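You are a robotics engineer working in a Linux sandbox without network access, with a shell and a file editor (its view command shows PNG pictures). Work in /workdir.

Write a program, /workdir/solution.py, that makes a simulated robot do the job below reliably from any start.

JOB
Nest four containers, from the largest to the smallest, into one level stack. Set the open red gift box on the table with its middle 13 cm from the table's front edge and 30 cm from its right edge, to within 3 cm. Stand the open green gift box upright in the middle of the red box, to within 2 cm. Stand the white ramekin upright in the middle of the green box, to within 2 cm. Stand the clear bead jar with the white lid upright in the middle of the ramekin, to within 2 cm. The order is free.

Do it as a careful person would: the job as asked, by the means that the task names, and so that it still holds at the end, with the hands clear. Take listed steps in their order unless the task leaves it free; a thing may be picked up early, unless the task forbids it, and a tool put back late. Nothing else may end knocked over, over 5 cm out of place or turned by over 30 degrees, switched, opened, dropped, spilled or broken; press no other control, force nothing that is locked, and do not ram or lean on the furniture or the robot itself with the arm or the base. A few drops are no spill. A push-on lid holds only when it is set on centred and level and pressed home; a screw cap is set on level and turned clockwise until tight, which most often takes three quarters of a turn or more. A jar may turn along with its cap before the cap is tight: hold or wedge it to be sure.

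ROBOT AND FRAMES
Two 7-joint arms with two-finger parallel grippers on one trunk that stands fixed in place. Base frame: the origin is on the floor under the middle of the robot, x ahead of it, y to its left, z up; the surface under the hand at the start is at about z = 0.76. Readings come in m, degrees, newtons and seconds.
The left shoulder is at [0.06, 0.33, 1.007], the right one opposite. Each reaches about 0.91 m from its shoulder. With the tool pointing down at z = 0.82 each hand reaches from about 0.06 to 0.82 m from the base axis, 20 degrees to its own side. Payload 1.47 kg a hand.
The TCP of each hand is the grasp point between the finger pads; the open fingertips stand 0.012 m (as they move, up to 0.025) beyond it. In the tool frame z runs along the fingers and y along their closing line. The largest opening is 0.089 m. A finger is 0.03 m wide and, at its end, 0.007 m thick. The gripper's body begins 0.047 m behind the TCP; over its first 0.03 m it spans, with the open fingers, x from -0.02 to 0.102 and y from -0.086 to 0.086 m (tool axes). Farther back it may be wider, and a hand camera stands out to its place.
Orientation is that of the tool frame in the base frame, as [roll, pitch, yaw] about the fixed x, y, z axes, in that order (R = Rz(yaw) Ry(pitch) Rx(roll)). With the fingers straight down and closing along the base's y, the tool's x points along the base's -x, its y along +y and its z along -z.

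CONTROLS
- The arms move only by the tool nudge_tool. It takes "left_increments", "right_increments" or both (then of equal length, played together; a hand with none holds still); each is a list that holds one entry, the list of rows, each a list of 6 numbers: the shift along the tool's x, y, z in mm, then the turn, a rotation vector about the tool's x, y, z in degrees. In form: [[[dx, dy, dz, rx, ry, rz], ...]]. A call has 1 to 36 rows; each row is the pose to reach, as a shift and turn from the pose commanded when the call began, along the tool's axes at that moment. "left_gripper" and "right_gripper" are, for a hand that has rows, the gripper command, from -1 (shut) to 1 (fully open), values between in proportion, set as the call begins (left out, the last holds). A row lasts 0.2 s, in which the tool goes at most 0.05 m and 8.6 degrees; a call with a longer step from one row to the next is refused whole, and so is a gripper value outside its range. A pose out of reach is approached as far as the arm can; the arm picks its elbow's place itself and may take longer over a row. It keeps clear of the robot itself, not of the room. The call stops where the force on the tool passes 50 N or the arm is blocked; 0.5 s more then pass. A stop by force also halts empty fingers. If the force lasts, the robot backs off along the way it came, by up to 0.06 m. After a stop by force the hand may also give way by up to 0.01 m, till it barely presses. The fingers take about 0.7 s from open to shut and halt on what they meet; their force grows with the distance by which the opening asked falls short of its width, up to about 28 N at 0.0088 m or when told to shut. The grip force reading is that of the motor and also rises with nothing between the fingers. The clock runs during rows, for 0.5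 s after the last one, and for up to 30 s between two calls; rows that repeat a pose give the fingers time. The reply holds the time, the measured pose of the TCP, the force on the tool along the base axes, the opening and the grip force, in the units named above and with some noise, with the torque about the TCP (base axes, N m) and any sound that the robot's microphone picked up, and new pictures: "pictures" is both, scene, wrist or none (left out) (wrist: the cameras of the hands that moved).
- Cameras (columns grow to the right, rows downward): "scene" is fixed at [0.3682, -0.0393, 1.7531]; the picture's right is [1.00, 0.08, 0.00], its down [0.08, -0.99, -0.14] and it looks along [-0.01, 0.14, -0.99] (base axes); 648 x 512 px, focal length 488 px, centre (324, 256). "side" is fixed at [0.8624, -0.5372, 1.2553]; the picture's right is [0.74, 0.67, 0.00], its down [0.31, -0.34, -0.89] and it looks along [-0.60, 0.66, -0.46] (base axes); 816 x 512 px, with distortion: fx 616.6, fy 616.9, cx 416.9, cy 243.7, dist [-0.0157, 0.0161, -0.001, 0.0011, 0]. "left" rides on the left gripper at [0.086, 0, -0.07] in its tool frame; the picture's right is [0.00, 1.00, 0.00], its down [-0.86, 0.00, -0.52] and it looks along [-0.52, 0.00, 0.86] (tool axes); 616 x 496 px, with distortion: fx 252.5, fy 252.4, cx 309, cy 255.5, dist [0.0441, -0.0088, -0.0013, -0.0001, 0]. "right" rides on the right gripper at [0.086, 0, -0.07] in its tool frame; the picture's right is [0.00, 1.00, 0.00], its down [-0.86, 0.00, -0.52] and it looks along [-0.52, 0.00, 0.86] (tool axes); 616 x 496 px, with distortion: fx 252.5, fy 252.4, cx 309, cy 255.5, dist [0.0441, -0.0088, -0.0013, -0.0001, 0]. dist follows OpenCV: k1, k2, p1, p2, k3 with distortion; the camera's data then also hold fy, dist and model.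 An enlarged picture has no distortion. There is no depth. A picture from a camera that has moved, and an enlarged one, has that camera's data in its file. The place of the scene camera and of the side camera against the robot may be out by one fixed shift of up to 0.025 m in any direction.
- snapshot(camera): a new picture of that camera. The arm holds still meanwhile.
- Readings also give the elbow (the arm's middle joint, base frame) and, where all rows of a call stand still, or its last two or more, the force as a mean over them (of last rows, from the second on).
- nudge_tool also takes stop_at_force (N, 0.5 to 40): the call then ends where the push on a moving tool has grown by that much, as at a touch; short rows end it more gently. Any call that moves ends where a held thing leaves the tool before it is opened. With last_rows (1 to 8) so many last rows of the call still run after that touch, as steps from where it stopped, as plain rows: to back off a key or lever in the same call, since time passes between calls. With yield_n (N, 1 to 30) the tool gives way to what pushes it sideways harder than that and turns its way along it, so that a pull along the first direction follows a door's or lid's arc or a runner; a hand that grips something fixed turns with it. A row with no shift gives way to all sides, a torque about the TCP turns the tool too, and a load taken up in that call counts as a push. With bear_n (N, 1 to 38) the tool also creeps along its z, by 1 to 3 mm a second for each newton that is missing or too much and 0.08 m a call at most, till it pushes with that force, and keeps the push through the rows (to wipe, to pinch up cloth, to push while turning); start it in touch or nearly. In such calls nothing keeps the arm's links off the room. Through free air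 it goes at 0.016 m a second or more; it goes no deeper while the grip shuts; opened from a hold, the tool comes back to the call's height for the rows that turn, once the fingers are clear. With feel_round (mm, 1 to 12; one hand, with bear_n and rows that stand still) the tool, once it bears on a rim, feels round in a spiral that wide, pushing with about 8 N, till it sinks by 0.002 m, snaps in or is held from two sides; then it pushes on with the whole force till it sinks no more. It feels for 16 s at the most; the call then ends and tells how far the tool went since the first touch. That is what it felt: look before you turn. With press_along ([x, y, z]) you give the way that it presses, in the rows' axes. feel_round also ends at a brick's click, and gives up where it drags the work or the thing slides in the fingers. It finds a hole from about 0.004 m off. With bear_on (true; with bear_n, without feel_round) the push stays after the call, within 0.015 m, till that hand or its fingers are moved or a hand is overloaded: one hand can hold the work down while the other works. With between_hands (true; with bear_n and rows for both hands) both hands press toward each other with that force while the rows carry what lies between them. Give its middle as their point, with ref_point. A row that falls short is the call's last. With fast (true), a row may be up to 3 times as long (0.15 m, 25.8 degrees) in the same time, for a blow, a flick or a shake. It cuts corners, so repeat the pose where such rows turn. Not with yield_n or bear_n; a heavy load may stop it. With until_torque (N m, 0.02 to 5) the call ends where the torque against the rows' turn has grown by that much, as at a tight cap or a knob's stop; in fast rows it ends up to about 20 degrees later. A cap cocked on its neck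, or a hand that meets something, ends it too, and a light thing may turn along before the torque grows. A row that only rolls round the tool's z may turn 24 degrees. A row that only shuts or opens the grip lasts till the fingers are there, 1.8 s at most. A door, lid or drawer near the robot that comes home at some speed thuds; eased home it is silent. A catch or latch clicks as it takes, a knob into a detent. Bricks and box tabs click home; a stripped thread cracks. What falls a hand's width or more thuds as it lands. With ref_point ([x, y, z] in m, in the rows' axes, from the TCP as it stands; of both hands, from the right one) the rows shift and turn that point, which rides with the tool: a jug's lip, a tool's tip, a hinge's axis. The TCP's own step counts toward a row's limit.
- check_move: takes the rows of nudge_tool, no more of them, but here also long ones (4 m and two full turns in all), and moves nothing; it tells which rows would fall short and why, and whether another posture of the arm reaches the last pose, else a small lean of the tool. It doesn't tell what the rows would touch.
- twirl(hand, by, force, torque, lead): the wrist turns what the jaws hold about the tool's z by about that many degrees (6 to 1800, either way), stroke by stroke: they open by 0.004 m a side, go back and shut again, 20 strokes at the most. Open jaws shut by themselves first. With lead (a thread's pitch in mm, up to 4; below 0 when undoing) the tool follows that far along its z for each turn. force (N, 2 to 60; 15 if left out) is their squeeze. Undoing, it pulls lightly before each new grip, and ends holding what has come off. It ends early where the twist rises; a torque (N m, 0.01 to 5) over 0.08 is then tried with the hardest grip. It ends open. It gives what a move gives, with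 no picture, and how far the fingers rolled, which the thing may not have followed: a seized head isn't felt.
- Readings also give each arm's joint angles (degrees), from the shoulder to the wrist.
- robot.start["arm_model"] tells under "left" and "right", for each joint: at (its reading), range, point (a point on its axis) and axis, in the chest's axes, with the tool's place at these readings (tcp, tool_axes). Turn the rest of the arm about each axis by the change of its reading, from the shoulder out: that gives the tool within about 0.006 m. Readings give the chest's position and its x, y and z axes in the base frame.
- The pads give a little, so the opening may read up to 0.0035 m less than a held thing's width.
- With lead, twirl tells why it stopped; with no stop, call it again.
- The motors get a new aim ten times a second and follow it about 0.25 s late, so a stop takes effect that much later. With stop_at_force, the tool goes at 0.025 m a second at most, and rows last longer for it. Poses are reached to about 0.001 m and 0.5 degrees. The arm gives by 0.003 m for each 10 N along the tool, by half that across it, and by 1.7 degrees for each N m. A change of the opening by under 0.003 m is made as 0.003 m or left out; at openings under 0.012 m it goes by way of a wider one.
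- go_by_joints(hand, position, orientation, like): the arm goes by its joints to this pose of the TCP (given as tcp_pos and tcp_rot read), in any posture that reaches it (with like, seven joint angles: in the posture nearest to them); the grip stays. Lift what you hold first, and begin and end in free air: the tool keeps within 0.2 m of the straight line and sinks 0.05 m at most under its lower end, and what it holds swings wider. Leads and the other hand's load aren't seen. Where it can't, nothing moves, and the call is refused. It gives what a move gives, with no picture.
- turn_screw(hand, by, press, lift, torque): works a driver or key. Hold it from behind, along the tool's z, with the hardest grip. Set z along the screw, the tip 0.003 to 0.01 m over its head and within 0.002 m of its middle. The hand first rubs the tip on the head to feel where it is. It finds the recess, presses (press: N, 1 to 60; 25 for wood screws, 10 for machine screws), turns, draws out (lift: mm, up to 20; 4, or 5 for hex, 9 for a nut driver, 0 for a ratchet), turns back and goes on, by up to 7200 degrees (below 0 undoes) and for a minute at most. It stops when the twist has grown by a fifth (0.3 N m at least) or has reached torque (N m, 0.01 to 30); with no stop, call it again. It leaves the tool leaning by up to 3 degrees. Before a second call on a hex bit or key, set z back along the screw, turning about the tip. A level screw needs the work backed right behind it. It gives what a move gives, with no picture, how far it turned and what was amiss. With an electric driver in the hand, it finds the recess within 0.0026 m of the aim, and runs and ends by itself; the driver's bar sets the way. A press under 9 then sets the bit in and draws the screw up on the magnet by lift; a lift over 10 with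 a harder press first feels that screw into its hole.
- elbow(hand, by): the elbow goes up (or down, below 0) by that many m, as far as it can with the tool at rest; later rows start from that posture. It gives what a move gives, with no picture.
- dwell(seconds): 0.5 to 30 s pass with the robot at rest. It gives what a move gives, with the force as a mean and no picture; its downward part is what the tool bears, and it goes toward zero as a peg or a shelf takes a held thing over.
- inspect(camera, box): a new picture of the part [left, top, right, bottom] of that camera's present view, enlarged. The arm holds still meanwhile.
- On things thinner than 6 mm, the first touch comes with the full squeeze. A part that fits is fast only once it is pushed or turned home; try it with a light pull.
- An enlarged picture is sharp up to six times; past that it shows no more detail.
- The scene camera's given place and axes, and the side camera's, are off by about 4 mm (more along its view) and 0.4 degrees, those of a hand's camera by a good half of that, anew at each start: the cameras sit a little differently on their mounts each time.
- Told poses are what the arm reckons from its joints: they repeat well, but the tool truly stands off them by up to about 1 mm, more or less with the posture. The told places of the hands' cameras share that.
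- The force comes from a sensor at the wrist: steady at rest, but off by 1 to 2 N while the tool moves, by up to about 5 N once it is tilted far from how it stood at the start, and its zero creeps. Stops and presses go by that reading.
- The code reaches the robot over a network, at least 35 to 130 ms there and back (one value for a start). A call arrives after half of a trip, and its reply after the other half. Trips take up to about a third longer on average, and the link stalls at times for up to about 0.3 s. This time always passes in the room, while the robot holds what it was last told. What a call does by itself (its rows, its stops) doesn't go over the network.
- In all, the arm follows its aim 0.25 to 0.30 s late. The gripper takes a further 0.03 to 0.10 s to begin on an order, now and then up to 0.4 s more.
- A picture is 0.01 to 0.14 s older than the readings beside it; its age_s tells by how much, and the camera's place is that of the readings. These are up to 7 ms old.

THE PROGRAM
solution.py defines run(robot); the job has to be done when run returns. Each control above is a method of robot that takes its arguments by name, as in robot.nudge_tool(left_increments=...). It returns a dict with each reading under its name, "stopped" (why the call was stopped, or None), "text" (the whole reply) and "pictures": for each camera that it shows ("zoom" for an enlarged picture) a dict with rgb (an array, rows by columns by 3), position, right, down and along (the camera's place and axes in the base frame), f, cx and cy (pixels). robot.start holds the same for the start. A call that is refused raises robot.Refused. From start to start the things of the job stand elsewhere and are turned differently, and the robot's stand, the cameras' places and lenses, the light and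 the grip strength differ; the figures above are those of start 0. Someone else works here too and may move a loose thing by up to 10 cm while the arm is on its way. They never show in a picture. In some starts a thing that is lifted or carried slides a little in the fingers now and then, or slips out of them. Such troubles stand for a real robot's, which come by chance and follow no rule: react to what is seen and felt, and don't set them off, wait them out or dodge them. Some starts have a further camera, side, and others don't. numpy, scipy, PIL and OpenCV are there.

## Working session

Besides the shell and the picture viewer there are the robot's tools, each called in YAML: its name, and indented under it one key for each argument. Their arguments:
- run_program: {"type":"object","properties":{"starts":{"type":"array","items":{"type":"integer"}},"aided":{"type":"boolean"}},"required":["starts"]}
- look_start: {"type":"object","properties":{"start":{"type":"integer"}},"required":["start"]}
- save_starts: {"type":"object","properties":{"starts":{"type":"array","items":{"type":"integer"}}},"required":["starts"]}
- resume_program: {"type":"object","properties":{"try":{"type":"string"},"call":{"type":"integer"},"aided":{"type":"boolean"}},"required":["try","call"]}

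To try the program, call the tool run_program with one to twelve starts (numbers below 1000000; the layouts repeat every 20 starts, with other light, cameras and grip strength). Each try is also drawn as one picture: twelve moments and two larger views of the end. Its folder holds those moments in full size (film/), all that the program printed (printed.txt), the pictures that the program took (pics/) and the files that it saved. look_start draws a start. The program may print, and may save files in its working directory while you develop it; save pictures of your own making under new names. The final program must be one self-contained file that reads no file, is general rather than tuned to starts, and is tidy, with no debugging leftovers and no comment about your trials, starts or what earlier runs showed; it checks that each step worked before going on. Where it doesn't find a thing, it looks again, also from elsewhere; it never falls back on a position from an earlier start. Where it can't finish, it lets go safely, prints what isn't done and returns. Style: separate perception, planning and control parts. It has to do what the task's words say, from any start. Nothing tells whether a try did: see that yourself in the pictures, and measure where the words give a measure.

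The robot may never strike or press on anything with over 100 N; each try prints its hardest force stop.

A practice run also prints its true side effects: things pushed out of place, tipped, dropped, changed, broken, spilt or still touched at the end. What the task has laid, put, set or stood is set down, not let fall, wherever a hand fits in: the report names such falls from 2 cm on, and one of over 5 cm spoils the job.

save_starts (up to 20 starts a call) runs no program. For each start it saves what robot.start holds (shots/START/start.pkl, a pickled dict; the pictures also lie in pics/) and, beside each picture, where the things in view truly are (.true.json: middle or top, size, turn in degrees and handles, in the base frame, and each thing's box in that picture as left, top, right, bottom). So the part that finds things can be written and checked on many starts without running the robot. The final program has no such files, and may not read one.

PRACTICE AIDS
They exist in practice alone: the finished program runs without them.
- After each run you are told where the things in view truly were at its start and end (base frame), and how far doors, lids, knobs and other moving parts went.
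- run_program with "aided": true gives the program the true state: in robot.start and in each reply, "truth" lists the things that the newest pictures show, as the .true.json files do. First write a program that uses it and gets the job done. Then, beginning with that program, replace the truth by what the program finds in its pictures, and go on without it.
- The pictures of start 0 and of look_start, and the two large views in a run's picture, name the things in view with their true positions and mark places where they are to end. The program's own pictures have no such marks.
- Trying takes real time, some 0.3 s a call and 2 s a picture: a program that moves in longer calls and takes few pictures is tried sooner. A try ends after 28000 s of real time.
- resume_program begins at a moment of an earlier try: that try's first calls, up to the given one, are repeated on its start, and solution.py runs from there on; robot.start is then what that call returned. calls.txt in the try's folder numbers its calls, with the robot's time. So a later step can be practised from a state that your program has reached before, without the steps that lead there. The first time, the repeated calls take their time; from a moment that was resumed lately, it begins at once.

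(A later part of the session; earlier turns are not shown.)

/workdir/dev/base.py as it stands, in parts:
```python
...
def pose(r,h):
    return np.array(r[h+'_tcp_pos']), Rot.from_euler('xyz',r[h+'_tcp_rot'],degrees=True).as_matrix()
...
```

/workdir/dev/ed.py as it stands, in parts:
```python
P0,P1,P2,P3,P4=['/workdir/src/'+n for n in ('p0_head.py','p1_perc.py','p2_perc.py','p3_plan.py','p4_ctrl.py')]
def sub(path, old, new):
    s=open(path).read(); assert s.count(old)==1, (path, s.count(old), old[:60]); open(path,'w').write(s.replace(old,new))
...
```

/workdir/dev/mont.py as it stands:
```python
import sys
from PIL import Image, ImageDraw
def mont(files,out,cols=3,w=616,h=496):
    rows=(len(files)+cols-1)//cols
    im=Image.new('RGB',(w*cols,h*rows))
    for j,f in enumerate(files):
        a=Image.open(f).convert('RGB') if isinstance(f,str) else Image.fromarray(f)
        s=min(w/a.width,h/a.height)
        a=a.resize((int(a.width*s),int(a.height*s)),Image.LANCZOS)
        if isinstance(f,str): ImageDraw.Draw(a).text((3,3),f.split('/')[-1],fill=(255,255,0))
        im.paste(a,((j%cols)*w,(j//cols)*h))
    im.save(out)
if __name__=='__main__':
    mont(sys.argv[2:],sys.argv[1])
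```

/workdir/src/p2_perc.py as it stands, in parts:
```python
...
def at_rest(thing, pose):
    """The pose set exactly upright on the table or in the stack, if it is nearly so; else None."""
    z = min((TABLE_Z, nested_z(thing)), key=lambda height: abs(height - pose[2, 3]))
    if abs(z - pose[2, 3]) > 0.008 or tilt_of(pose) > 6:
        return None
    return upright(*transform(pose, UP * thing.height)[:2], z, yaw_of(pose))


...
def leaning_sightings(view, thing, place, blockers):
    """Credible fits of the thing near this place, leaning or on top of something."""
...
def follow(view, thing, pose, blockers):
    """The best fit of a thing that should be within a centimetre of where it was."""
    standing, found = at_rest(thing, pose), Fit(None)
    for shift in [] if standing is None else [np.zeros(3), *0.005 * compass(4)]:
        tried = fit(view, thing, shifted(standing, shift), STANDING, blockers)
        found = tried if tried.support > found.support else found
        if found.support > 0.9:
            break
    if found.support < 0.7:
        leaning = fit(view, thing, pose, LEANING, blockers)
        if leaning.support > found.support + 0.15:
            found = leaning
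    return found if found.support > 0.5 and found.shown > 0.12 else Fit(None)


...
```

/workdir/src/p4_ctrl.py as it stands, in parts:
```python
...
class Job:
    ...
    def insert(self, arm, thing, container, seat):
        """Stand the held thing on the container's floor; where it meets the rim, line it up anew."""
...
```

```bash
cd /workdir && cat src/p4_ctrl.py; cat dev/hook.py dev/common.py dev/ed.py
```

```text
# ---------------------------------------------------------------------------
# Control
# ---------------------------------------------------------------------------

GUARD_Z = 0.94               # below this height the hand comes down slowly, ready to stop at a touch
CLEAR_Z = 0.885              # above this height the fingers are out of the stack
PARKED = [15, -40, -31, 132, -20, 84, -159]      # joint angles that leave the shoulder room to turn both ways
SURVEY = [("left", (0.32, 0.20)), ("right", (0.32, -0.26)), ("left", (0.50, 0.05)), ("right", (0.50, -0.15)),
          ("left", (0.48, 0.36)), ("right", (0.45, -0.38)), ("left", (0.36, 0.45)), ("right", (0.30, -0.05))]


class Setback(Exception):
    """A step did not go as planned; the job goes on from a fresh look."""


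class Arm:
    """One arm with its gripper and its camera."""

    def __init__(self, robot, side):
        self.robot, self.side = robot, side
        self.note(robot.start)
        self.mount = self.wood = None    # how its camera sits, and how the table top looks in it
        self.holding = None

    def note(self, reply):
        rotation = Rotation.from_euler("xyz", reply[f"{self.side}_tcp_rot"], degrees=True)
        self.tool = make_pose(reply[f"{self.side}_tcp_pos"], rotation.as_matrix())
        self.width, self.joints = reply[f"{self.side}_width"], reply[f"{self.side}_joint angles"]

    def view_of(self, picture):
        if self.mount is None and self.width > 0.0875:
            self.mount = camera_mount(picture, self.tool)
        view = View(picture, self.tool, self.width, np.eye(4) if self.mount is None else self.mount, self.wood)
        self.wood = view.wood if self.wood is None else self.wood
        return view

    def look(self):
        return self.view_of(self.robot.snapshot(camera=self.side)["pictures"][self.side])

    def rows(self, poses):
        steps = [inverse(self.tool) @ pose for pose in poses]
        rows = [np.r_[1000 * step[:3, 3], Rotation.from_matrix(step[:3, :3]).as_rotvec(degrees=True)] for step in steps]
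        return {f"{self.side}_increments": [np.array(rows).tolist()]}

    def through(self, poses, step, swing=7.0):
        return [pose for start, end in zip([self.tool] + poses, poses) for pose in line(self.side, start, end, step, swing)]

    def can_reach(self, poses):
        try:
            reply = self.robot.check_move(**self.rows(self.through(poses, 1.0, 80.0)))
        except self.robot.Refused:
            return False
        return "would fall short" not in reply["text"]

    def play(self, poses, **options):
        """Run the rows; tell whether they were stopped."""
        try:
            reply = self.robot.nudge_tool(**self.rows(poses), **options)
        except self.robot.Refused as refusal:
            raise Setback(f"a move of the {self.side} hand was refused ({refusal})") from refusal
        self.note(reply)
        if self.holding and self.width < 0.5 * HANDLING[self.holding].width:
            lost, self.holding = self.holding, None
            raise Setback(f"the {lost.name} has slipped out of the fingers")
        return reply["stopped"] is not None

    def move(self, *poses, step=0.04, opening=None):
        """Go through the poses, or raise a setback."""
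        options = {} if opening is None else {f"{self.side}_gripper": opening / 0.0445 - 1}
        path = self.through(list(poses), step)
        stopped = any(self.play(path[k:k + 24], **options) for k in range(0, len(path), 24))
        if stopped or np.linalg.norm((self.tool - path[-1])[:3, 3]) > 0.008:
            raise Setback(f"the {self.side} hand did not get where it was sent")

    def feel(self, *poses, force=5.0):
        """Go slowly through the poses; tell whether a touch ended the move."""
        path = self.through(list(poses), 0.005, 2.0)
        return any(self.play(path[k:k + 36], stop_at_force=force) for k in range(0, len(path), 36))

    def set_opening(self, opening):
        self.holding = None
        self.play([self.tool] * 4, **{f"{self.side}_gripper": opening / 0.0445 - 1})

    def withdraw(self):
        """Draw the empty fingers out and up to the travelling height; at a limit of the arm, toward its side."""
        if self.tool[2, 3] > TRAVEL_Z - 0.01:
            return
        way = np.linalg.norm((withdrawn(self.tool) - self.tool)[:3, 3])
        try:
            self.move(*[backed(self.tool, d) for d in (0.006, 0.018, 0.034, 0.054) if d < way], withdrawn(self.tool))
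        except Setback:
            if self.tool[2, 3] < CLEAR_Z:
                raise
            self.move(shifted(withdrawn(self.tool), [0, 0.08 * HANDEDNESS[self.side], 0]))

    def travel(self, tool, opening=0.089):
        self.withdraw()
        if np.abs(self.tool - tool).max() > 0.01 or abs(self.width - opening) > 0.002:
            self.move(tool, tool, opening=opening)

    def park(self):
        """Go out of the other arm's way, and there unwind the shoulder if it has turned far."""
        tool = lookout(self.side, np.array([0.32, 0.47 * HANDEDNESS[self.side], TABLE_Z]), 1.05)
        self.travel(tool)
        if abs(self.joints[0] - PARKED[0]) > 25:
            angles = Rotation.from_matrix(tool[:3, :3]).as_euler("xyz", degrees=True)
            with contextlib.suppress(self.robot.Refused):
                self.note(self.robot.go_by_joints(hand=self.side, position=tool[:3, 3].tolist(),
                                                  orientation=angles.tolist(), like=PARKED))


class Job:
    """Moves one thing at a time, and decides each step from where the things were last seen."""

    def __init__(self, robot):
        self.robot = robot
        self.arms = {side: Arm(robot, side) for side in SHOULDERS}
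        self.clutter = Clutter()
        self.poses = {}
        self.corner = self.goal = None
        self.failed = []         # tool poses at which a hand met something
        self.handled = None      # the thing and the side, from a grip until the thing is seen again

    # Looking

    def use(self, side):
        """The arm of this side, with the other one out of its way."""
        for arm in self.arms.values():
            if arm.side != side:
                arm.park()
        return self.arms[side]

    def look_at(self, side, position, height=TRAVEL_Z):
        arm = self.use(side)
        arm.travel(lookout(side, np.r_[position[:2], TABLE_Z], height))
        view = arm.look()
        self.clutter.carve(view)
        return view

    def scene_view(self):
        return View(self.robot.snapshot(camera="scene")["pictures"]["scene"])

    def solids(self, without=None):
        return [thing.solid.at(pose, 0.002) for thing, pose in self.poses.items() if thing is not without]

    def terrain(self, without):
        return Terrain(self.clutter, {thing: pose for thing, pose in self.poses.items() if thing is not without})

    def record(self, thing, pose):
        self.poses[thing] = turned_like(thing, pose, self.poses.get(thing, pose))
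        self.clutter.leave_out(thing, pose)

    def survey(self):
        """Find the four things and the table's corner."""
        views = [arm.view_of(self.robot.start["pictures"][side]) for side, arm in self.arms.items()]
        for view in views:
            self.clutter.carve(view)
        for count, (side, position) in enumerate(SURVEY):
            views.append(self.look_at(side, position, 1.08))
            if count % 2 == 0:
                continue
            views.append(self.scene_view())
            for thing in THINGS:
                pose = self.poses[thing] if thing in self.poses else locate(views, thing)
                if pose is not None:
                    self.record(thing, pose)
            if self.corner is None:
                self.corner = table_corner(views, self.solids())
            if self.corner is not None and len(self.poses) == len(THINGS):
                break
        if self.corner is not None:
            self.goal = self.corner @ upright(FROM_FRONT, FROM_RIGHT, 0)
            self.clutter.end_at(self.corner)

    def look_closely(self, thing, guess, side):
        """The view from above the guessed pose and the thing's pose in it, which may be None.
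        A pose that isn't upright counts only if it also fits a view from a little aside."""
        side = side or ("left" if guess[1, 3] > -0.03 else "right")
        blockers = self.solids(without=thing)
        view = self.look_at(side, guess[:3, 3])
        pose = seek(view, thing, guess, blockers)
        if pose is not None and at_rest(thing, pose) is None:
            aside = unit(pose[:3, 2] * [1, 1, 0] + [0, 0.1 * HANDEDNESS[side], 0])
            view = self.look_at(side, pose[:3, 3] + 0.07 * aside)
            top = transform(pose, UP * thing.height)
            pose = track(view, thing, pose, blockers)
            if pose is not None and np.linalg.norm(transform(pose, UP * thing.height) - top) > 0.008:
                pose = None
        return view, pose

    def find(self, thing, side=None):
        """Look at the thing from above; if it is gone, look for it from other places first."""
        last = self.poses[thing]
        for place in [None] + sorted(SURVEY, key=lambda spot: np.linalg.norm(spot[1] - last[:2, 3])):
            guess = last
            if place is not None:
                view = self.look_at(*place, 1.08)
                guess = locate([view, self.scene_view()], thing)
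                if guess is None:
                    guess = seek(view, thing, last, self.solids(without=thing))
            if guess is not None:
                view, pose = self.look_closely(thing, guess, side)
                if pose is not None:
                    self.record(thing, pose)
                    return view
        raise Setback(f"the {thing.name} is nowhere to be seen")

    def stack(self):
        """The red box and what is nested in it, from the bottom up."""
        things = [RED] if RED in self.poses else []
        for lower, thing in zip(THINGS, THINGS[1:]):
            if lower in things and thing in self.poses and is_nested(thing, self.poses[thing], self.poses[lower]):
                things.append(thing)
        return things

    def update_stack(self, stack, view=None):
        """Follow the stack by its upper box, in this view or wherever it is, then each thing in it;
        tell whether it was seen."""
        guide = stack[:2][-1]
        before = self.poses[guide]
        if view is None:
            view = self.find(guide)
        else:
            pose = track(view, guide, before, self.solids(without=guide))
            if pose is None:
                return False
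            self.record(guide, pose)
        others = [thing for thing in stack if thing is not guide]
        for thing in others:
            self.poses[thing] = self.poses[guide] @ inverse(before) @ self.poses[thing]
        for thing in others:
            pose = track(view, thing, self.poses[thing], self.solids(without=thing))
            if pose is not None:
                self.record(thing, pose)
        return True

    def review(self):
        """See where the thing last handled has come to stand, and how the stack is."""
        thing, side = self.handled
        view = self.find(thing, side)
        stack = self.stack()
        if thing is not RED and not (thing in stack and self.update_stack(stack, view)):
            self.update_stack(stack)
        self.handled = None

    def check_hold(self, arm, thing, view):
        """Measure how the thing sits in the fingers; it may have slid, but not gone askew."""
        before = inverse(arm.tool) @ self.poses[thing]
        hold = held_pose(view, thing, before)
        if hold is None:
            self.let_down(arm, thing)
            raise Setback(f"it can't be seen how the {thing.name} sits in the fingers")
        self.poses[thing] = arm.tool @ hold
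        if tilt_of(inverse(before) @ hold) > 7 or arm.width > HANDLING[thing].width + 0.0025:
            raise Setback(f"the {thing.name} has gone askew in the fingers")
        return hold

    # Handling

    def choose(self, thing, container, base):
        """The easiest plan that the arm can carry out and that has not failed here before."""
        pose, terrain = self.poses[thing], self.terrain(thing)
        tools = {side: arm.tool for side, arm in self.arms.items()}
        for plan in plans(thing, pose, container, base, terrain, tools)[:40]:
            take, put = pose @ plan.grip, base @ plan.seat @ plan.grip
            if any(np.abs(take - blocked).max() < 0.02 for blocked in self.failed):
                continue
            if self.use(plan.side).can_reach([withdrawn(take), take, shifted(put, UP * 0.07), put, withdrawn(put)]):
                return plan
        raise Setback(f"no hand can reach the {thing.name}")

    def pick(self, arm, thing, plan):
        """Come down in two stages, with a look after each, and shut the fingers on the thing."""
        depth = HANDLING[thing].depth
        take = self.poses[thing] @ plan.grip
        arm.travel(withdrawn(take), plan.opening)
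        arm.move(backed(take, (take[2, 3] - GUARD_Z) / take[2, 2]))
        for distances, tolerance in (([depth + 0.025], 0.02), ([depth + 0.015, 0.0], 0.004)):
            take = self.poses[thing] @ plan.grip
            touched = arm.feel(*[backed(take, distance) for distance in distances])
            pose = track(arm.look(), thing, self.poses[thing], self.solids(without=thing))
            if pose is None or apart(pose, self.poses[thing]) > tolerance:
                raise Setback(f"the {thing.name} is no longer where it was")
            if touched:
                self.failed.append(take)
                raise Setback(f"the hand met something on its way to the {thing.name}")
            self.record(thing, pose)
        self.handled = thing, arm.side
        arm.set_opening(0.0)
        arm.holding = thing

    def move_held(self, arm, move, *poses, **options):
        """Make a move of the arm and keep the held thing's pose in step with it."""
        thing = arm.holding
        hold = inverse(arm.tool) @ self.poses[thing]
        try:
            return move(*poses, **options)
        finally:
            pose = arm.tool @ hold
            self.poses[thing] = pose if arm.holding else upright(*pose[:2, 3], TABLE_Z, yaw_of(pose))

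    def carry(self, arm, thing, target):
        """Lift the thing and bring it above the target, checking the hold before each leg of the way."""
        self.move_held(arm, arm.move, shifted(arm.tool, UP * CLEARANCE), step=0.01)
        for gap in (RED.radius + thing.radius + 0.015, 0.0):
            if gap and apart(self.poses[thing], target) < gap + 0.04:
                continue
            hold = self.check_hold(arm, thing, arm.look())
            if engagement(thing, hold) < 0.012:
                raise Setback(f"the {thing.name} has slid down to the fingertips")
            path = carrying_path(arm.side, thing, hold, self.poses[thing], target, self.terrain(thing))
            self.move_held(arm, arm.move, *[tool for tool in path if apart(tool @ hold, target) >= gap], step=0.03)

    def line_up(self, arm, thing, container, seat):
        """Bring the held thing right above its seat in the container, as both are seen together."""
        for _ in range(4):
            view = arm.look()
            hold = self.check_hold(arm, thing, view)
            if not self.update_stack(THINGS[:THINGS.index(thing)], view):
                raise Setback(f"the {container.name} is no longer where it was")
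            base = at_rest(container, self.poses[container])
            if base is None:
                raise Setback(f"the {container.name} does not stand level")
            target = base @ seat
            above = shifted(target, UP * (top_of(container, self.poses[container]) + 0.012 - target[2, 3]))
            underside = footprint(thing)
            error = np.abs(transform(above, underside) - transform(self.poses[thing], underside))[:, :2].max()
            if error > 0.03:
                raise Setback(f"the {container.name} has been moved")
            self.move_held(arm, arm.move, above @ inverse(hold), step=0.01)
            if error < 0.003:
                break
        return target

    def lower(self, arm, thing, target):
        """Lower the held thing toward the target till it touches; tell whether it did."""
        hold = inverse(arm.tool) @ self.poses[thing]
        return self.move_held(arm, arm.feel, shifted(target, UP * -0.015) @ inverse(hold), force=4.0)

    def insert(self, arm, thing, container, seat):
        """Stand the held thing on the container's floor; where it meets the rim, line it up anew."""
        for _ in range(4):
            target = self.line_up(arm, thing, container, seat)
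            height = arm.tool[2, 3]
            touched = self.lower(arm, thing, target)
            if not touched or self.poses[thing][2, 3] > target[2, 3] + 0.008:
                self.check_hold(arm, thing, arm.look())
            if self.poses[thing][2, 3] < target[2, 3] + 0.012:
                return
            self.move_held(arm, arm.move, shifted(arm.tool, UP * max(height - arm.tool[2, 3], 0.01)), step=0.01)
        raise Setback(f"the {thing.name} does not go down into place")

    def let_go(self, arm, thing):
        arm.set_opening(HANDLING[thing].narrow)
        arm.withdraw()

    def let_down(self, arm, thing):
        """Lower the held thing as it hangs till it touches, and let go."""
        self.move_held(arm, arm.feel, shifted(arm.tool, UP * (TABLE_Z + 0.03 - arm.tool[2, 3])), force=4.0)
        self.let_go(arm, thing)

    def put_aside(self, arm, thing):
        """Stand the held thing on the table, right below or on the nearest free part, and let go.
        A box that has caught in something is not dragged out, but left there to be gripped anew."""
        pose, terrain = self.poses[thing], self.terrain(thing)
        spot = upright(*pose[:2, 3], TABLE_Z, yaw_of(pose))
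        if not is_free(thing, spot, terrain, self.corner, 0.004):
            spot = None if is_caught(thing, pose, terrain) else spare_spot(thing, pose, terrain, self.corner, self.goal)
            if spot is None:
                self.let_down(arm, thing)
                return
            path = carrying_path(arm.side, thing, inverse(arm.tool) @ pose, pose, spot, terrain, 1.5 * CLEARANCE)
            self.move_held(arm, arm.move, *path, step=0.03)
        self.lower(arm, thing, spot)
        self.let_go(arm, thing)

    def transfer(self, thing, container, base):
        """Move the thing into the container at the base pose, or with no container onto the table there."""
        plan = self.choose(thing, container, base)
        arm = self.arms[plan.side]
        self.pick(arm, thing, plan)
        self.carry(arm, thing, base @ plan.seat)
        if container is None:
            self.lower(arm, thing, base @ plan.seat)
        else:
            self.insert(arm, thing, container, plan.seat)
        self.let_go(arm, thing)

    def recover(self):
        """Bring both hands up and empty, after setting down what they hold."""
        for arm in self.arms.values():
            if arm.holding:
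                self.put_aside(arm, arm.holding)
            if arm.tool[2, 3] < GUARD_Z and arm.width < 0.012:
                arm.set_opening(0.016)
            arm.withdraw()

    # The job

    def undone(self):
        """The things that are not known to be in their places."""
        placed = self.goal is not None and RED in self.poses and is_placed(self.poses[RED], self.goal)
        return [thing for thing in THINGS
                if not placed or thing not in self.stack() or (self.handled and thing is self.handled[0])]

    def next_to_move(self):
        """The first thing that is not in place, or what is in its way; None if nothing more can be done."""
        undone = self.undone()
        if not undone or self.goal is None or undone[0] not in self.poses:
            return None
        return in_the_way(undone[0], self.poses, self.goal) or undone[0]

    def step(self):
        """Check the last move and make the next one; tell whether there was any left to make."""
        self.recover()
        if self.handled:
            self.review()
        thing = self.next_to_move()
        if thing is None:
            return False
        self.find(thing)
        if thing is not self.next_to_move():
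            return True
        if thing is not self.undone()[0]:
            spot = spare_spot(thing, self.poses[thing], self.terrain(thing), self.corner, self.goal)
            if spot is None:
                raise Setback(f"there is no room to put the {thing.name} aside")
            self.transfer(thing, None, spot)
        elif thing is RED:
            self.transfer(RED, None, self.goal)
        else:
            container = THINGS[THINGS.index(thing) - 1]
            self.transfer(thing, container, self.poses[container])
        return True

    def finish(self):
        self.recover()
        for arm in self.arms.values():
            arm.park()


def persist(action, attempts):
    """Repeat the action while it meets setbacks or has more to do; five setbacks in a row end it."""
    setbacks = 0
    for _ in range(attempts):
        try:
            if not action():
                return
            setbacks = 0
        except Setback as setback:
            print(f"Setback: {setback}.")
            setbacks += 1
            if setbacks == 5:
                return


def run(robot):
    job = Job(robot)
    persist(job.survey, 3)
    persist(job.step, 30)
    persist(job.finish, 4)
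    left = ", ".join(thing.name for thing in job.undone())
    print(f"Not in place: {left}." if left else "All four containers are nested in their place.")


# ---- development hook (not part of the final program) ----
import pickle, time as _time, traceback
_run = run
_LOG = []
class _Proxy:
    def __init__(s, robot): s.r = robot; s.start = robot.start; s.Refused = robot.Refused; s.t = 0; _LOG.append(('start', {}, robot.start))
    def __getattr__(s, name):
        def call(**kw):
            r = getattr(s.r, name)(**kw); _LOG.append((name, kw, r))
            if 'time' in r: s.t = r['time']
            if name == 'nudge_tool':
                h = 'left' if 'left_increments' in kw else 'right'
                _dbg(f"t{s.t:.0f} {h} n{len(kw[h+'_increments'][0])} g{kw.get(h+'_gripper','')!s:.5} -> {r[h+'_tcp_pos']} {r[h+'_tcp_rot']} w{r[h+'_width']} F{r[h+'_wrist_force']} j{r[h+'_joint angles'][0]:.0f} {'SHORT ' if 'out of reach' in r['text'] else ''}{(r['stopped'] or '')[:75]}")
            elif name == 'go_by_joints': _dbg(f"t{s.t:.0f} JOINTS", kw['hand'], r[kw['hand']+'_joint angles'], r[kw['hand']+'_tcp_pos'], r['stopped'])
            elif name == 'check_move': _dbg('check', r['text'][:150])
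            else: _dbg('picture', len(_LOG) - 1, kw)
            return r
        return call
_F = None
def _dbg(*a):
    print(*a, file=_F, flush=True)
def _p(p): return 'None' if p is None else f"{np.round(p[:3,3],4).tolist()} yaw {yaw_of(p):.1f} tilt {tilt_of(p):.1f}"
def _truth(thing):
    for name, kw, r in _LOG[::-1]:
        if r.get('pictures'):
            for t in r.get('truth', []):
                if 'centre' in t and 'size' in t:
                    n = t['name']
                    if n == 'gift box': n = 'red box' if t['size'][1] > 0.12 else 'green box'
                    if n == thing.name: return f"TRUE {t['centre'][:2]} z{t['foot_top_z'][0]} yaw {t['yaw']} tilt {t['tilt']}"
            return ''
_fit = fit
_depth = [0]
def fit(view, thing, *a, **k):
    f = _fit(view, thing, *a, **k)
    if _depth[0]: _dbg(f"      fit s{f.support:.2f} v{f.shown:.2f} c{f.colour:.2f} {_p(f.pose)}")
    return f
def _wrap(name, verbose):
    g = globals()[name]
    def w(view, thing, *a, **k):
        _depth[0] += verbose
        p = g(view, thing, *a, **k)
        _depth[0] -= verbose
        q = view.tool @ p if name == 'held_pose' and p is not None else p
        _dbg(f"   {name} {thing.name}: {_p(q)} {_truth(thing)}" + (f" hold {np.round(p[:3,3]*1000,1)}" if q is not p else ''))
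        return p
    globals()[name] = w
for _n, _v in (('track', 1), ('seek', 1), ('held_pose', 1), ('locate', 0)): _wrap(_n, _v)
_choose = Job.choose
def _ch(self, thing, *a):
    p = _choose(self, thing, *a); t = self.poses[thing] @ p.grip
    _dbg(f"PLAN {thing.name} {p.side} cost {p.cost:.2f} heading {heading_of(p.side, t):.0f} lean {180-tilt_of(t):.0f} goal {_p(self.goal)}")
    return p
Job.choose = _ch
_init = Setback.__init__
def _si(self, m): _init(self, m); _dbg('SETBACK', m)
Setback.__init__ = _si
def run(robot):
    global _F
    _F = open('debug.txt', 'w'); t0 = _time.process_time(); P = _Proxy(robot)
    try: _run(P)
    except Exception: traceback.print_exc(file=_F); print(traceback.format_exc()[-600:])
    print(f"time {P.t:.0f} cpu {_time.process_time()-t0:.0f}")
    pickle.dump(_LOG, open('log.pkl', 'wb')); _F.close()
import pickle,json,glob,sys,os,time
import numpy as np, cv2
sys.path.insert(0,'/workdir/dev')
from mont import mont
def load_src(parts=None):
    g={}
    src=''.join(open(f).read() for f in sorted(glob.glob('/workdir/src/p*.py')))
    exec(compile(src,'solution','exec'),g)
    return type('S',(),{k:(staticmethod(v) if callable(v) and not isinstance(v,type) else v) for k,v in g.items() if not k.startswith('__')}),g
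S,G=load_src()
from scipy.spatial.transform import Rotation as Rot
def toolpose(r,h): return S.make_pose(r[h+'_tcp_pos'],Rot.from_euler('xyz',r[h+'_tcp_rot'],degrees=True).as_matrix())
def truth_of(things):
    T={}
    for t in things:
        if 'centre' in t and 'size' in t:
            n=t['name']
            if n=='gift box': n='red box' if t['size'][1]>0.12 else 'green box'
            if n in ('red box','green box','ramekin','bead jar'):
                T[n]=S.upright(t['centre'][0],t['centre'][1],t['foot_top_z'][0],t['yaw'])
    return T
def start(i):
    s=pickle.load(open(f'/workdir/shots/{i}/start.pkl','rb'))
    th=sum([json.load(open(f))['things'] for f in glob.glob(f'/workdir/shots/{i}/pics/*.true.json')],[])
    V={c:(S.View(p,toolpose(s,c),s[c+'_width'],S.camera_mount(p,toolpose(s,c))) if c in('left','right') else S.View(p)) for c,p in s['pictures'].items()}
    return s,V,truth_of(th)
def overlay(v,items,z=1,blockers=()):
    im=np.ascontiguousarray(v.rgb.astype(np.uint8)); im[(v.free<0.5)&(cv2.dilate(v.free,np.ones((3,3)))>0.5)]=(255,0,255)
    im=cv2.resize(im,None,fx=z,fy=z,interpolation=cv2.INTER_CUBIC)
    for th,pose in items:
        pts,pix,n,k,sh=S.edge_samples(v,th,pose,blockers)
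        for p,kk in zip(pix,k):
            cv2.circle(im,tuple(np.round(((p+0.5)*z-0.5)*16).astype(int)),12,[(0,255,255),(0,0,255),(255,0,0)][kk],-1,cv2.LINE_AA,4)
    return im
NM={'red':S.RED,'green':S.GREEN,'ramekin':S.RAMEKIN,'bead jar':S.JAR}
def dataset(run):
    out=[]; M={}
    for tag,h,st,r in pickle.load(open(f'/workdir/runs/{run}/log.pkl','rb')):
        p=r['pictures'][h]
        if h!='scene' and h not in M: M[h]=S.camera_mount(p,toolpose(st,h))
        v=S.View(p,toolpose(st,h),st[h+'_width'],M[h]) if h!='scene' else S.View(p)
        out.append((tag,v,truth_of(r['truth'])))
    return out
def crop(v,items,blockers=(),z=2):
    o=overlay(v,items,z,blockers)
    pix=np.vstack([S.edge_samples(v,th,p,())[1] for th,p in items])*z; lo=np.maximum(pix.min(0)-40,0).astype(int); hi=(pix.max(0)+40).astype(int)
    return o[lo[1]:hi[1],lo[0]:hi[0]]
def replay(run):
    """yield (index, view, truth poses, raw truth, width) for each wrist snapshot of a logged run"""
    L=pickle.load(open(f'/workdir/runs/{run}/log.pkl','rb')); st=dict(L[0][2])
    M={h:S.camera_mount(st['pictures'][h],toolpose(st,h)) for h in('left','right')}
    W={h:S.View(st['pictures'][h],toolpose(st,h),st[h+'_width'],M[h]).wood for h in('left','right')}
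    for i,(name,kw,r) in enumerate(L):
        if name in('nudge_tool','go_by_joints'): st.update({k:v for k,v in r.items() if k.startswith(('left_','right_'))})
        if name=='snapshot' and kw['camera']!='scene':
            h=kw['camera']; yield i,(lambda r=r,h=h,t=toolpose(st,h),w=st[h+'_width']:S.View(r['pictures'][h],t,w,M[h],W[h])),truth_of(r.get('truth',[])),r.get('truth',[]),st[h+'_width']
P0,P1,P2,P3,P4=['/workdir/src/'+n for n in ('p0_head.py','p1_perc.py','p2_perc.py','p3_plan.py','p4_ctrl.py')]
def sub(path, old, new):
    s=open(path).read(); assert s.count(old)==1, (path, s.count(old), old[:60]); open(path,'w').write(s.replace(old,new))
def between(path, a, b, new):
    s=open(path).read(); i=s.index(a); j=len(s) if b is None else s.index(b,i); open(path,'w').write(s[:i]+new+s[j:])
```

```bash
cd /workdir && ls runs | tail -30 && ls dev && cat dev/summ.py && sed -n 1,80p runs/018*/debug.txt | cut -c1-200
```

```text
009_start22
009_start23
009_start24
009_start25
009_start26
009_start27
009_start28
009_start29
009_start30
009_start31
015_start23
015_start234
015_start235
015_start237
015_start240
015_start245
015_start247
015_start253
015_start261
015_start276
015_start277
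015_start287
016_start23
017_start23
017_start237
017_start37
017_start41
017_start43
017_start57
018_start237
base.py
calib.py
common.py
ed.py
hook.py
hyp.pkl
hyp_all.pkl
inject.py
mont.py
show.py
summ.py
t1.py
t10.py
t11.py
t12.py
t13.py
t14.py
t15.py
t16.py
t17.py
t18.py
t19.py
t2.py
t20.py
t21.py
t22.py
t23.py
t24.py
t25.py
t3.py
t4.py
t5.py
t6.py
t7.py
t8.py
t9.py
import sys,re,glob,numpy as np
for d in sorted(sum([glob.glob(f'/workdir/runs/{a}*') for a in sys.argv[1:]],[]),key=lambda s:(s.split('/')[-1][:3],int(s.split('start')[1]))):
    try: L=open(d+'/debug.txt').read().split('\n')
    except Exception: continue
    out=[]; sup={}; holds={}; best=0; stops=0
    for l in L:
        m=re.match(r'\s+fit s([\d.]+)',l)
        if m: best=max(best,float(m[1])); continue
        m=re.match(r'\s+(track|held_pose|seek) ([a-z ]+): (None|\[)',l)
        if m:
            k=m[1][0]+':'+m[2].split()[0][:3]
            if m[3]!='None': sup[k]=min(sup.get(k,1),best)
            elif m[1]!='track': out.append(f'{m[1]} {m[2]} None')
            best=0
            if m[1]=='held_pose' and m[3]!='None':
                h=np.array(l.split('hold [')[1].rstrip(']').split(),float); holds.setdefault(m[2][:3],[]).append(h)
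        if l.startswith('SETBACK'): out.append(l[8:])
        if l.startswith('check') and 'every row' not in l: out.append('unreachable')
        if l.startswith('PLAN'):
            m=re.match(r'PLAN (\w+).* (left|right) cost ([\d.]+) heading (\S+) lean (\d+)',l)
            if float(m[3])>0.8 or m[1]=='bead': out.append(f'{m[1]} {m[2][0]} c{m[3]} h{m[4]} l{m[5]}')
        if 'stopped in' in l: stops+=1
    print(d.split('/')[-1],'stops',stops,' '.join(f'{k}{v:.2f}' for k,v in sup.items() if v<0.8),'|',' '.join(f'{k}:'+'/'.join(f'{x[2]:.0f}' for x in v) for k,v in holds.items()),'|','; '.join(out))
picture 1 {'camera': 'left'}
      fit s0.14 v0.35 c0.02 [0.3281, -0.0968, 0.8206] yaw 90.0 tilt 0.2
      fit s0.16 v0.40 c0.02 [0.328, -0.097, 0.815] yaw 90.1 tilt 0.1
      fit s0.08 v0.28 c0.01 [0.3281, -0.0977, 0.8262] yaw 90.0 tilt 0.0
      fit s0.13 v0.44 c0.02 [0.328, -0.0984, 0.8083] yaw 90.1 tilt 0.1
      fit s0.14 v0.51 c0.02 [0.328, -0.0979, 0.8008] yaw 90.0 tilt 0.0
      fit s0.13 v0.64 c0.02 [0.3279, -0.0985, 0.7927] yaw 90.0 tilt 0.0
      fit s0.17 v0.65 c0.03 [0.3279, -0.0984, 0.7864] yaw 90.0 tilt 0.1
      fit s0.21 v0.37 c0.03 [0.328, -0.106, 0.8189] yaw 90.1 tilt 0.2
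      fit s0.20 v0.39 c0.03 [0.328, -0.1059, 0.8162] yaw 90.0 tilt 0.2
      fit s0.16 v0.22 c0.02 [0.3281, -0.1041, 0.8349] yaw 90.1 tilt 0.1
      fit s0.16 v0.44 c0.03 [0.328, -0.1055, 0.8084] yaw 90.0 tilt 0.1
      fit s0.16 v0.58 c0.03 [0.328, -0.1055, 0.8012] yaw 90.0 tilt 0.1
      fit s0.16 v0.65 c0.03 [0.328, -0.1029, 0.7923] yaw 89.9 tilt 0.3
      fit s0.45 v0.68 c-0.01 [0.3279, -0.1089, 0.7878] yaw 89.9 tilt 0.4
      fit s0.07 v0.35 c0.01 [0.3281, -0.0903, 0.8207] yaw 90.0 tilt 0.2
      fit s0.13 v0.40 c0.02 [0.328, -0.0919, 0.815] yaw 90.1 tilt 0.0
      fit s0.03 v0.22 c0.00 [0.3281, -0.0905, 0.8317] yaw 90.0 tilt 0.0
      fit s0.09 v0.46 c0.01 [0.328, -0.0908, 0.8072] yaw 90.0 tilt 0.0
      fit s0.12 v0.51 c0.02 [0.3279, -0.0913, 0.8009] yaw 90.1 tilt 0.1
      fit s0.12 v0.62 c0.02 [0.328, -0.09, 0.793] yaw 89.9 tilt 0.1
      fit s0.13 v0.63 c0.02 [0.328, -0.0911, 0.7866] yaw 90.0 tilt 0.1
      fit s0.57 v0.35 c-0.02 [0.3281, -0.1133, 0.8199] yaw 89.9 tilt 0.2
      fit s0.53 v0.38 c-0.01 [0.3281, -0.1129, 0.8163] yaw 89.9 tilt 0.1
      fit s0.56 v0.35 c-0.01 [0.3281, -0.1134, 0.8201] yaw 89.9 tilt 0.1
      fit s0.54 v0.44 c-0.01 [0.3281, -0.112, 0.8091] yaw 89.9 tilt 0.1
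      fit s0.45 v0.59 c-0.01 [0.328, -0.111, 0.8002] yaw 89.9 tilt 0.1
      fit s0.47 v0.67 c-0.01 [0.328, -0.1092, 0.7894] yaw 89.9 tilt 0.3
      fit s0.45 v0.69 c-0.01 [0.328, -0.1092, 0.7862] yaw 89.9 tilt 0.1
      fit s0.04 v0.35 c0.00 [0.3281, -0.0837, 0.8208] yaw 90.0 tilt 0.0
      fit s0.08 v0.40 c0.01 [0.3279, -0.0849, 0.8155] yaw 90.1 tilt 0.2
      fit s0.05 v0.30 c-0.00 [0.328, -0.0843, 0.8253] yaw 90.0 tilt 0.2
      fit s0.06 v0.44 c0.01 [0.328, -0.0838, 0.8082] yaw 90.0 tilt 0.0
      fit s0.11 v0.51 c0.01 [0.3279, -0.085, 0.8011] yaw 90.1 tilt 0.2
      fit s0.12 v0.55 c0.02 [0.3279, -0.0838, 0.7908] yaw 90.1 tilt 0.1
      fit s0.16 v0.61 c0.03 [0.3279, -0.084, 0.7837] yaw 90.0 tilt 0.1
      fit s0.11 v0.31 c0.02 [0.3281, -0.0931, 0.828] yaw 90.0 tilt 6.0
      fit s0.15 v0.45 c0.03 [0.328, -0.0943, 0.8141] yaw 90.0 tilt 6.0
      fit s0.12 v0.22 c0.02 [0.3281, -0.0933, 0.8322] yaw 90.0 tilt 6.0
      fit s0.14 v0.49 c0.02 [0.3281, -0.0929, 0.8085] yaw 89.9 tilt 5.9
      fit s0.14 v0.55 c0.03 [0.3279, -0.0966, 0.8016] yaw 90.1 tilt 6.1
      fit s0.16 v0.58 c0.03 [0.328, -0.0931, 0.793] yaw 90.0 tilt 6.1
      fit s0.20 v0.65 c0.03 [0.3281, -0.0927, 0.7889] yaw 89.9 tilt 5.7
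      fit s0.17 v0.29 c0.03 [0.3281, -0.1001, 0.8266] yaw 90.0 tilt 6.0
      fit s0.19 v0.44 c0.03 [0.3281, -0.1011, 0.8134] yaw 90.0 tilt 6.1
      fit s0.18 v0.26 c0.03 [0.3281, -0.1006, 0.8288] yaw 90.0 tilt 6.0
      fit s0.17 v0.49 c0.03 [0.3281, -0.1002, 0.8079] yaw 90.0 tilt 6.0
      fit s0.53 v0.53 c-0.01 [0.328, -0.1049, 0.8006] yaw 89.9 tilt 6.1
      fit s0.46 v0.68 c-0.01 [0.328, -0.1041, 0.7934] yaw 89.9 tilt 5.9
      fit s0.49 v0.69 c-0.00 [0.328, -0.1037, 0.7878] yaw 89.9 tilt 5.6
      fit s0.08 v0.36 c0.01 [0.3281, -0.0867, 0.8216] yaw 90.0 tilt 6.0
      fit s0.11 v0.44 c0.01 [0.3282, -0.0859, 0.8152] yaw 89.9 tilt 5.9
      fit s0.05 v0.20 c0.01 [0.3281, -0.0863, 0.8336] yaw 90.0 tilt 6.0
      fit s0.11 v0.50 c0.02 [0.328, -0.0873, 0.8074] yaw 90.1 tilt 6.1
      fit s0.09 v0.51 c0.02 [0.328, -0.0868, 0.803] yaw 90.0 tilt 6.0
      fit s0.16 v0.56 c0.02 [0.328, -0.0868, 0.7928] yaw 90.0 tilt 6.1
      fit s0.17 v0.64 c0.03 [0.3279, -0.089, 0.7884] yaw 90.0 tilt 5.8
      fit s0.61 v0.34 c-0.02 [0.3282, -0.1077, 0.8218] yaw 89.9 tilt 6.0
      fit s0.54 v0.44 c-0.02 [0.3282, -0.1067, 0.814] yaw 89.9 tilt 6.0
      fit s0.62 v0.29 c-0.02 [0.3282, -0.1083, 0.8263] yaw 89.9 tilt 6.0
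      fit s0.53 v0.47 c-0.01 [0.3282, -0.1062, 0.8096] yaw 89.9 tilt 6.0
      fit s0.53 v0.53 c-0.02 [0.3281, -0.1052, 0.8022] yaw 89.9 tilt 6.0
      fit s0.45 v0.68 c-0.01 [0.3281, -0.1042, 0.7936] yaw 89.9 tilt 5.9
      fit s0.50 v0.69 c-0.01 [0.3281, -0.1037, 0.7879] yaw 89.9 tilt 5.6
      fit s0.04 v0.38 c0.01 [0.3281, -0.0797, 0.8219] yaw 90.0 tilt 6.0
      fit s0.05 v0.44 c0.01 [0.3281, -0.0797, 0.8156] yaw 90.0 tilt 6.0
      fit s0.07 v0.40 c0.00 [0.3282, -0.0797, 0.8185] yaw 89.9 tilt 5.9
      fit s0.10 v0.50 c0.01 [0.3279, -0.0806, 0.8062] yaw 90.1 tilt 6.1
      fit s0.10 v0.49 c0.02 [0.3283, -0.0777, 0.8009] yaw 89.8 tilt 5.8
      fit s0.12 v0.53 c0.02 [0.328, -0.0798, 0.7932] yaw 90.0 tilt 6.1
      fit s0.15 v0.56 c0.03 [0.328, -0.0802, 0.7888] yaw 89.9 tilt 5.7
      fit s0.14 v0.32 c0.01 [0.3278, -0.103, 0.822] yaw 90.1 tilt 5.5
      fit s0.10 v0.37 c0.02 [0.328, -0.1018, 0.8148] yaw 90.1 tilt 6.0
      fit s0.09 v0.30 c-0.01 [0.3281, -0.1018, 0.8256] yaw 90.0 tilt 6.1
      fit s0.11 v0.43 c0.02 [0.328, -0.1019, 0.8077] yaw 90.1 tilt 6.0
      fit s0.10 v0.56 c0.02 [0.328, -0.1019, 0.7989] yaw 90.0 tilt 6.2
      fit s0.12 v0.59 c0.02 [0.3279, -0.102, 0.7963] yaw 90.1 tilt 6.0
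      fit s0.15 v0.65 c0.02 [0.3279, -0.103, 0.7851] yaw 90.1 tilt 5.9
      fit s0.15 v0.33 c0.03 [0.328, -0.1086, 0.822] yaw 90.1 tilt 5.8
      fit s0.15 v0.38 c0.02 [0.328, -0.109, 0.8131] yaw 90.1 tilt 6.0
```

```bash
cd /workdir && grep -v '^      fit' runs/018*/debug.txt | cut -c1-190 | head -60
```

```text
picture 1 {'camera': 'left'}
   held_pose green box: [0.328, -0.0881, 0.7966] yaw 89.8 tilt 29.7 TRUE [0.328, -0.102] z0.764 yaw -90.0 tilt 29 hold [-9.9 48.5 63.8]
SETBACK the green box has gone askew in the fingers
t115 left n15 g -> [0.3771, -0.0976, 0.8601] [179.9, -0.5, -90.3] w0.0028 F[-0.1, 0.0, 0.2] j31 stopped in row 2 (left hand): the force on the tool changed by as much as w
t117 left n4 g-0.77 -> [0.3762, -0.0972, 0.8601] [179.9, -0.5, -90.2] w0.0099 F[0.0, 0.0, 0.4] j31 
t119 left n6 g -> [0.3773, -0.0959, 0.9803] [179.9, -0.5, -90.2] w0.0099 F[-0.3, -0.4, 0.2] j30 
t120 JOINTS right [15.7, -39.7, -31.7, 131.7, -19.8, 83.9, -159.1] [0.3375, -0.4795, 1.05] None
t124 left n14 g1.0 -> [0.4782, -0.089, 0.9794] [-180.0, -0.1, 179.8] w0.0888 F[-0.4, -0.1, 0.0] j20 
picture 7 {'camera': 'left'}
   seek green box: [0.3293, -0.086, 0.7961] yaw 89.1 tilt 30.4 TRUE [0.328, -0.097] z0.764 yaw -90.0 tilt 18
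t126 left n3 g1.0 -> [0.4811, -0.1554, 0.9798] [179.9, -0.1, 179.9] w0.0888 F[-0.4, -0.6, -0.1] j30 
picture 9 {'camera': 'left'}
   track green box: [0.3294, -0.0852, 0.7965] yaw 89.0 tilt 29.9 TRUE [0.328, -0.097] z0.764 yaw -90.0 tilt 18
t130 left n18 g1.0 -> [0.3364, 0.4791, 1.0496] [-180.0, -0.3, -151.7] w0.0888 F[-0.3, -0.8, -0.1] j-11 
t132 JOINTS left [16.1, -39.6, -32.0, 131.6, -19.8, 84.1, -159.2] [0.3377, 0.4797, 1.0499] None
t134 right n11 g1.0 -> [0.3513, -0.0963, 0.9803] [179.9, 0.1, -179.8] w0.0888 F[-0.1, -0.1, -0.3] j42 
picture 13 {'camera': 'right'}
   seek red box: [0.3324, -0.1016, 0.76] yaw -1.4 tilt 0.0 TRUE [0.332, -0.101] z0.76 yaw 90.0 tilt 0
t136 right n2 g1.0 -> [0.3489, -0.0858, 0.9802] [-180.0, 0.1, 179.7] w0.0888 F[0.1, 0.0, 0.1] j42 
picture 15 {'camera': 'right'}
   seek green box: [0.3282, -0.0881, 0.7858] yaw 89.5 tilt 18.2 TRUE [0.328, -0.097] z0.764 yaw -90.0 tilt 18
t137 right n3 g1.0 -> [0.3473, -0.1582, 0.9799] [-180.0, 0.1, 179.9] w0.0888 F[0.1, 0.2, -0.2] j39 
picture 17 {'camera': 'right'}
   track green box: [0.3299, -0.0896, 0.7836] yaw 89.4 tilt 16.7 TRUE [0.328, -0.097] z0.764 yaw -90.0 tilt 18
check every row is in reach
PLAN green box right cost 0.72 heading -91 lean 17 goal [0.3318, -0.098, 0.76] yaw 0.0 tilt 0.0
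t141 right n15 g-0.64 -> [0.3723, -0.1486, 0.9798] [178.6, -16.4, 89.8] w0.0161 F[0.1, -0.1, -0.2] j25 
t142 right n2 g -> [0.3736, -0.1363, 0.9396] [178.3, -16.7, 89.5] w0.0161 F[-0.3, 0.3, -0.6] j26 
t145 right n13 g -> [0.3744, -0.119, 0.8817] [178.2, -16.7, 89.5] w0.0161 F[0.2, 0.0, -0.2] j29 
picture 22 {'camera': 'right'}
   track green box: [0.329, -0.089, 0.7848] yaw 89.4 tilt 17.8 TRUE [0.328, -0.097] z0.764 yaw -90.0 tilt 18
t149 right n14 g -> [0.3771, -0.1016, 0.8226] [179.6, -17.7, 89.1] w0.0161 F[0.2, 0.1, -0.2] j33 
picture 24 {'camera': 'right'}
   track green box: [0.329, -0.0888, 0.7845] yaw 89.5 tilt 18.6 TRUE [0.328, -0.097] z0.764 yaw -90.0 tilt 18
t150 right n4 g-1.0 -> [0.3771, -0.1019, 0.8226] [179.7, -17.8, 89.1] w0.0028 F[0.4, -0.5, 0.2] j33 
t152 right n3 g -> [0.3769, -0.1018, 0.8426] [179.5, -17.7, 89.1] w0.0028 F[0.1, 0.1, -0.9] j32 
picture 27 {'camera': 'right'}
   held_pose green box: [0.3288, -0.0895, 0.7976] yaw 88.9 tilt 17.3 TRUE [0.328, -0.096] z0.777 yaw -91.0 tilt 18 hold [ -2.7 -48.7  45.9]
t158 right n6 g -> [0.3783, -0.1004, 0.8717] [-179.8, -0.5, 88.9] w0.0028 F[0.2, 0.0, -0.9] j27 
picture 29 {'camera': 'right'}
   held_pose green box: [0.3292, -0.0994, 0.8257] yaw 88.2 tilt 1.2 TRUE [0.329, -0.101] z0.825 yaw -91.0 tilt 0 hold [ -0.3 -49.   46.2]
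   track red box: [0.3318, -0.1003, 0.76] yaw -0.9 tilt 0.0 TRUE [0.332, -0.101] z0.76 yaw 89.0 tilt 0
t160 right n2 g -> [0.3765, -0.0991, 0.8592] [-179.5, 0.7, 89.6] w0.0028 F[-0.1, 0.1, -1.0] j27 
t162 right n13 g -> [0.3767, -0.1002, 0.8113] [-179.5, 0.8, 90.1] w0.0028 F[0.1, 0.0, -1.0] j27 stopped in row 12 (right hand): the force on the tool changed by as much as
t164 right n4 g-0.77 -> [0.3767, -0.1001, 0.8113] [-179.5, 0.8, 90.1] w0.0099 F[0.1, 0.0, -0.2] j27 
t166 right n7 g -> [0.3783, -0.098, 0.9798] [-179.6, 0.7, 90.1] w0.0099 F[0.2, 0.1, -0.4] j27 
t169 right n14 g1.0 -> [0.3482, -0.1011, 0.98] [-180.0, -0.1, 179.8] w0.0888 F[0.2, -0.1, -0.2] j39 
picture 35 {'camera': 'right'}
   seek green box: [0.3272, -0.1013, 0.7642] yaw 89.8 tilt 0.0 TRUE [0.328, -0.102] z0.764 yaw -90.0 tilt 0
   track green box: [0.3272, -0.1013, 0.7642] yaw 89.8 tilt 0.0 TRUE [0.328, -0.102] z0.764 yaw -90.0 tilt 0
   track red box: [0.3314, -0.1003, 0.7598] yaw -0.6 tilt 0.0 TRUE [0.332, -0.101] z0.76 yaw 89.0 tilt 0
t171 right n6 g1.0 -> [0.3424, -0.2887, 0.9801] [180.0, -0.2, -179.8] w0.0888 F[0.2, -0.1, -0.3] j29 
picture 37 {'camera': 'right'}
   seek ramekin: [0.3132, -0.2885, 0.7601] yaw 0.0 tilt 0.0 TRUE [0.313, -0.289] z0.76 yaw 149.0 tilt 0
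check every row is in reach
PLAN ramekin right cost 0.16 heading -15 lean 3 goal [0.3318, -0.098, 0.76] yaw 0.0 tilt 0.0
t173 right n4 g-0.46 -> [0.3264, -0.2407, 0.9801] [-176.9, -0.1, 165.0] w0.0237 F[-0.2, -0.1, -0.3] j28 
t174 right n2 g -> [0.3255, -0.2432, 0.9396] [-176.9, -0.2, 165.1] w0.0237 F[0.1, -0.2, -0.4] j28 
t178 right n18 g -> [0.3249, -0.2461, 0.8553] [-176.9, 0.3, 164.5] w0.0237 F[0.3, -0.1, -0.3] j28 
picture 42 {'camera': 'right'}
```

```bash
cd /workdir/dev && cat > /tmp/e.py <<'EOF'
import sys; sys.path.insert(0,'/workdir/dev')
from ed import *
sub(P2,'''    if found.support < 0.7:
        leaning = leaning_sightings(view, thing, pose[:3, 3], blockers)
        found = max([found] + [f for f in leaning if f.support > found.support + 0.1], key=lambda f: f.evidence)
''','''    if found.support < 0.7 or (found.merit < 0.9 and at_rest(thing, found.pose) is None):
        leaning = leaning_sightings(view, thing, pose[:3, 3], blockers)
        found = max([found] + [f for f in leaning if f.merit > found.merit + 0.05], key=lambda f: f.evidence)
''')
EOF
python /tmp/e.py; cat t25.py | head -40
```

```text
from common import *
from PIL import Image
ims=[]
for a in sys.argv[1:]:
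  run,idx,n=a.split(':'); th=S.NM[n] if hasattr(S,'NM') else NM[n]
  for i,mk,T,raw,w in replay(run):
    if i!=int(idx): continue
    v=mk(); B=[o.solid.at(T[o.name],0.002) for o in S.THINGS if o is not th and o.name in T]
    f=S.fit(v,th,T[th.name],S.STANDING,B)
    pts,pix,n,k,sh=S.edge_samples(v,th,f.pose,B)
    zoom=v.focal[0]/((pts-v.eye)@v.axes[2]); off,st=S.edge_offsets(v,th,pix,n,k,np.clip(0.0015*zoom,2.5,30),False,False)
    z=3; im=cv2.resize(v.rgb.astype(np.uint8),None,fx=z,fy=z,interpolation=cv2.INTER_CUBIC)
    for p,nn,o,t in zip(pix,n,off,st):
        col=(0,255,255) if abs(o)<1 and t>0.025 else ((255,0,0) if t>0.025 else (255,0,255))
        cv2.circle(im,tuple(np.round(((p-nn*5+0.5)*z-0.5)).astype(int)),2,col,-1)
    lo=np.maximum(pix.min(0)*z-90,0).astype(int); hi=(pix.max(0)*z+90).astype(int); im=im[lo[1]:hi[1],lo[0]:hi[0]]
    k=min(600/im.shape[1],520/im.shape[0]); im=cv2.resize(im,None,fx=k,fy=k,interpolation=cv2.INTER_AREA); o=np.zeros((521,601,3),np.uint8); o[:im.shape[0],:im.shape[1]]=im; cv2.putText(o,f'{a} {f.support:.2f}',(5,20),0,0.6,(255,255,0),2); ims.append(o)
Image.fromarray(np.hstack(ims)).save('/tmp/a.png')
```

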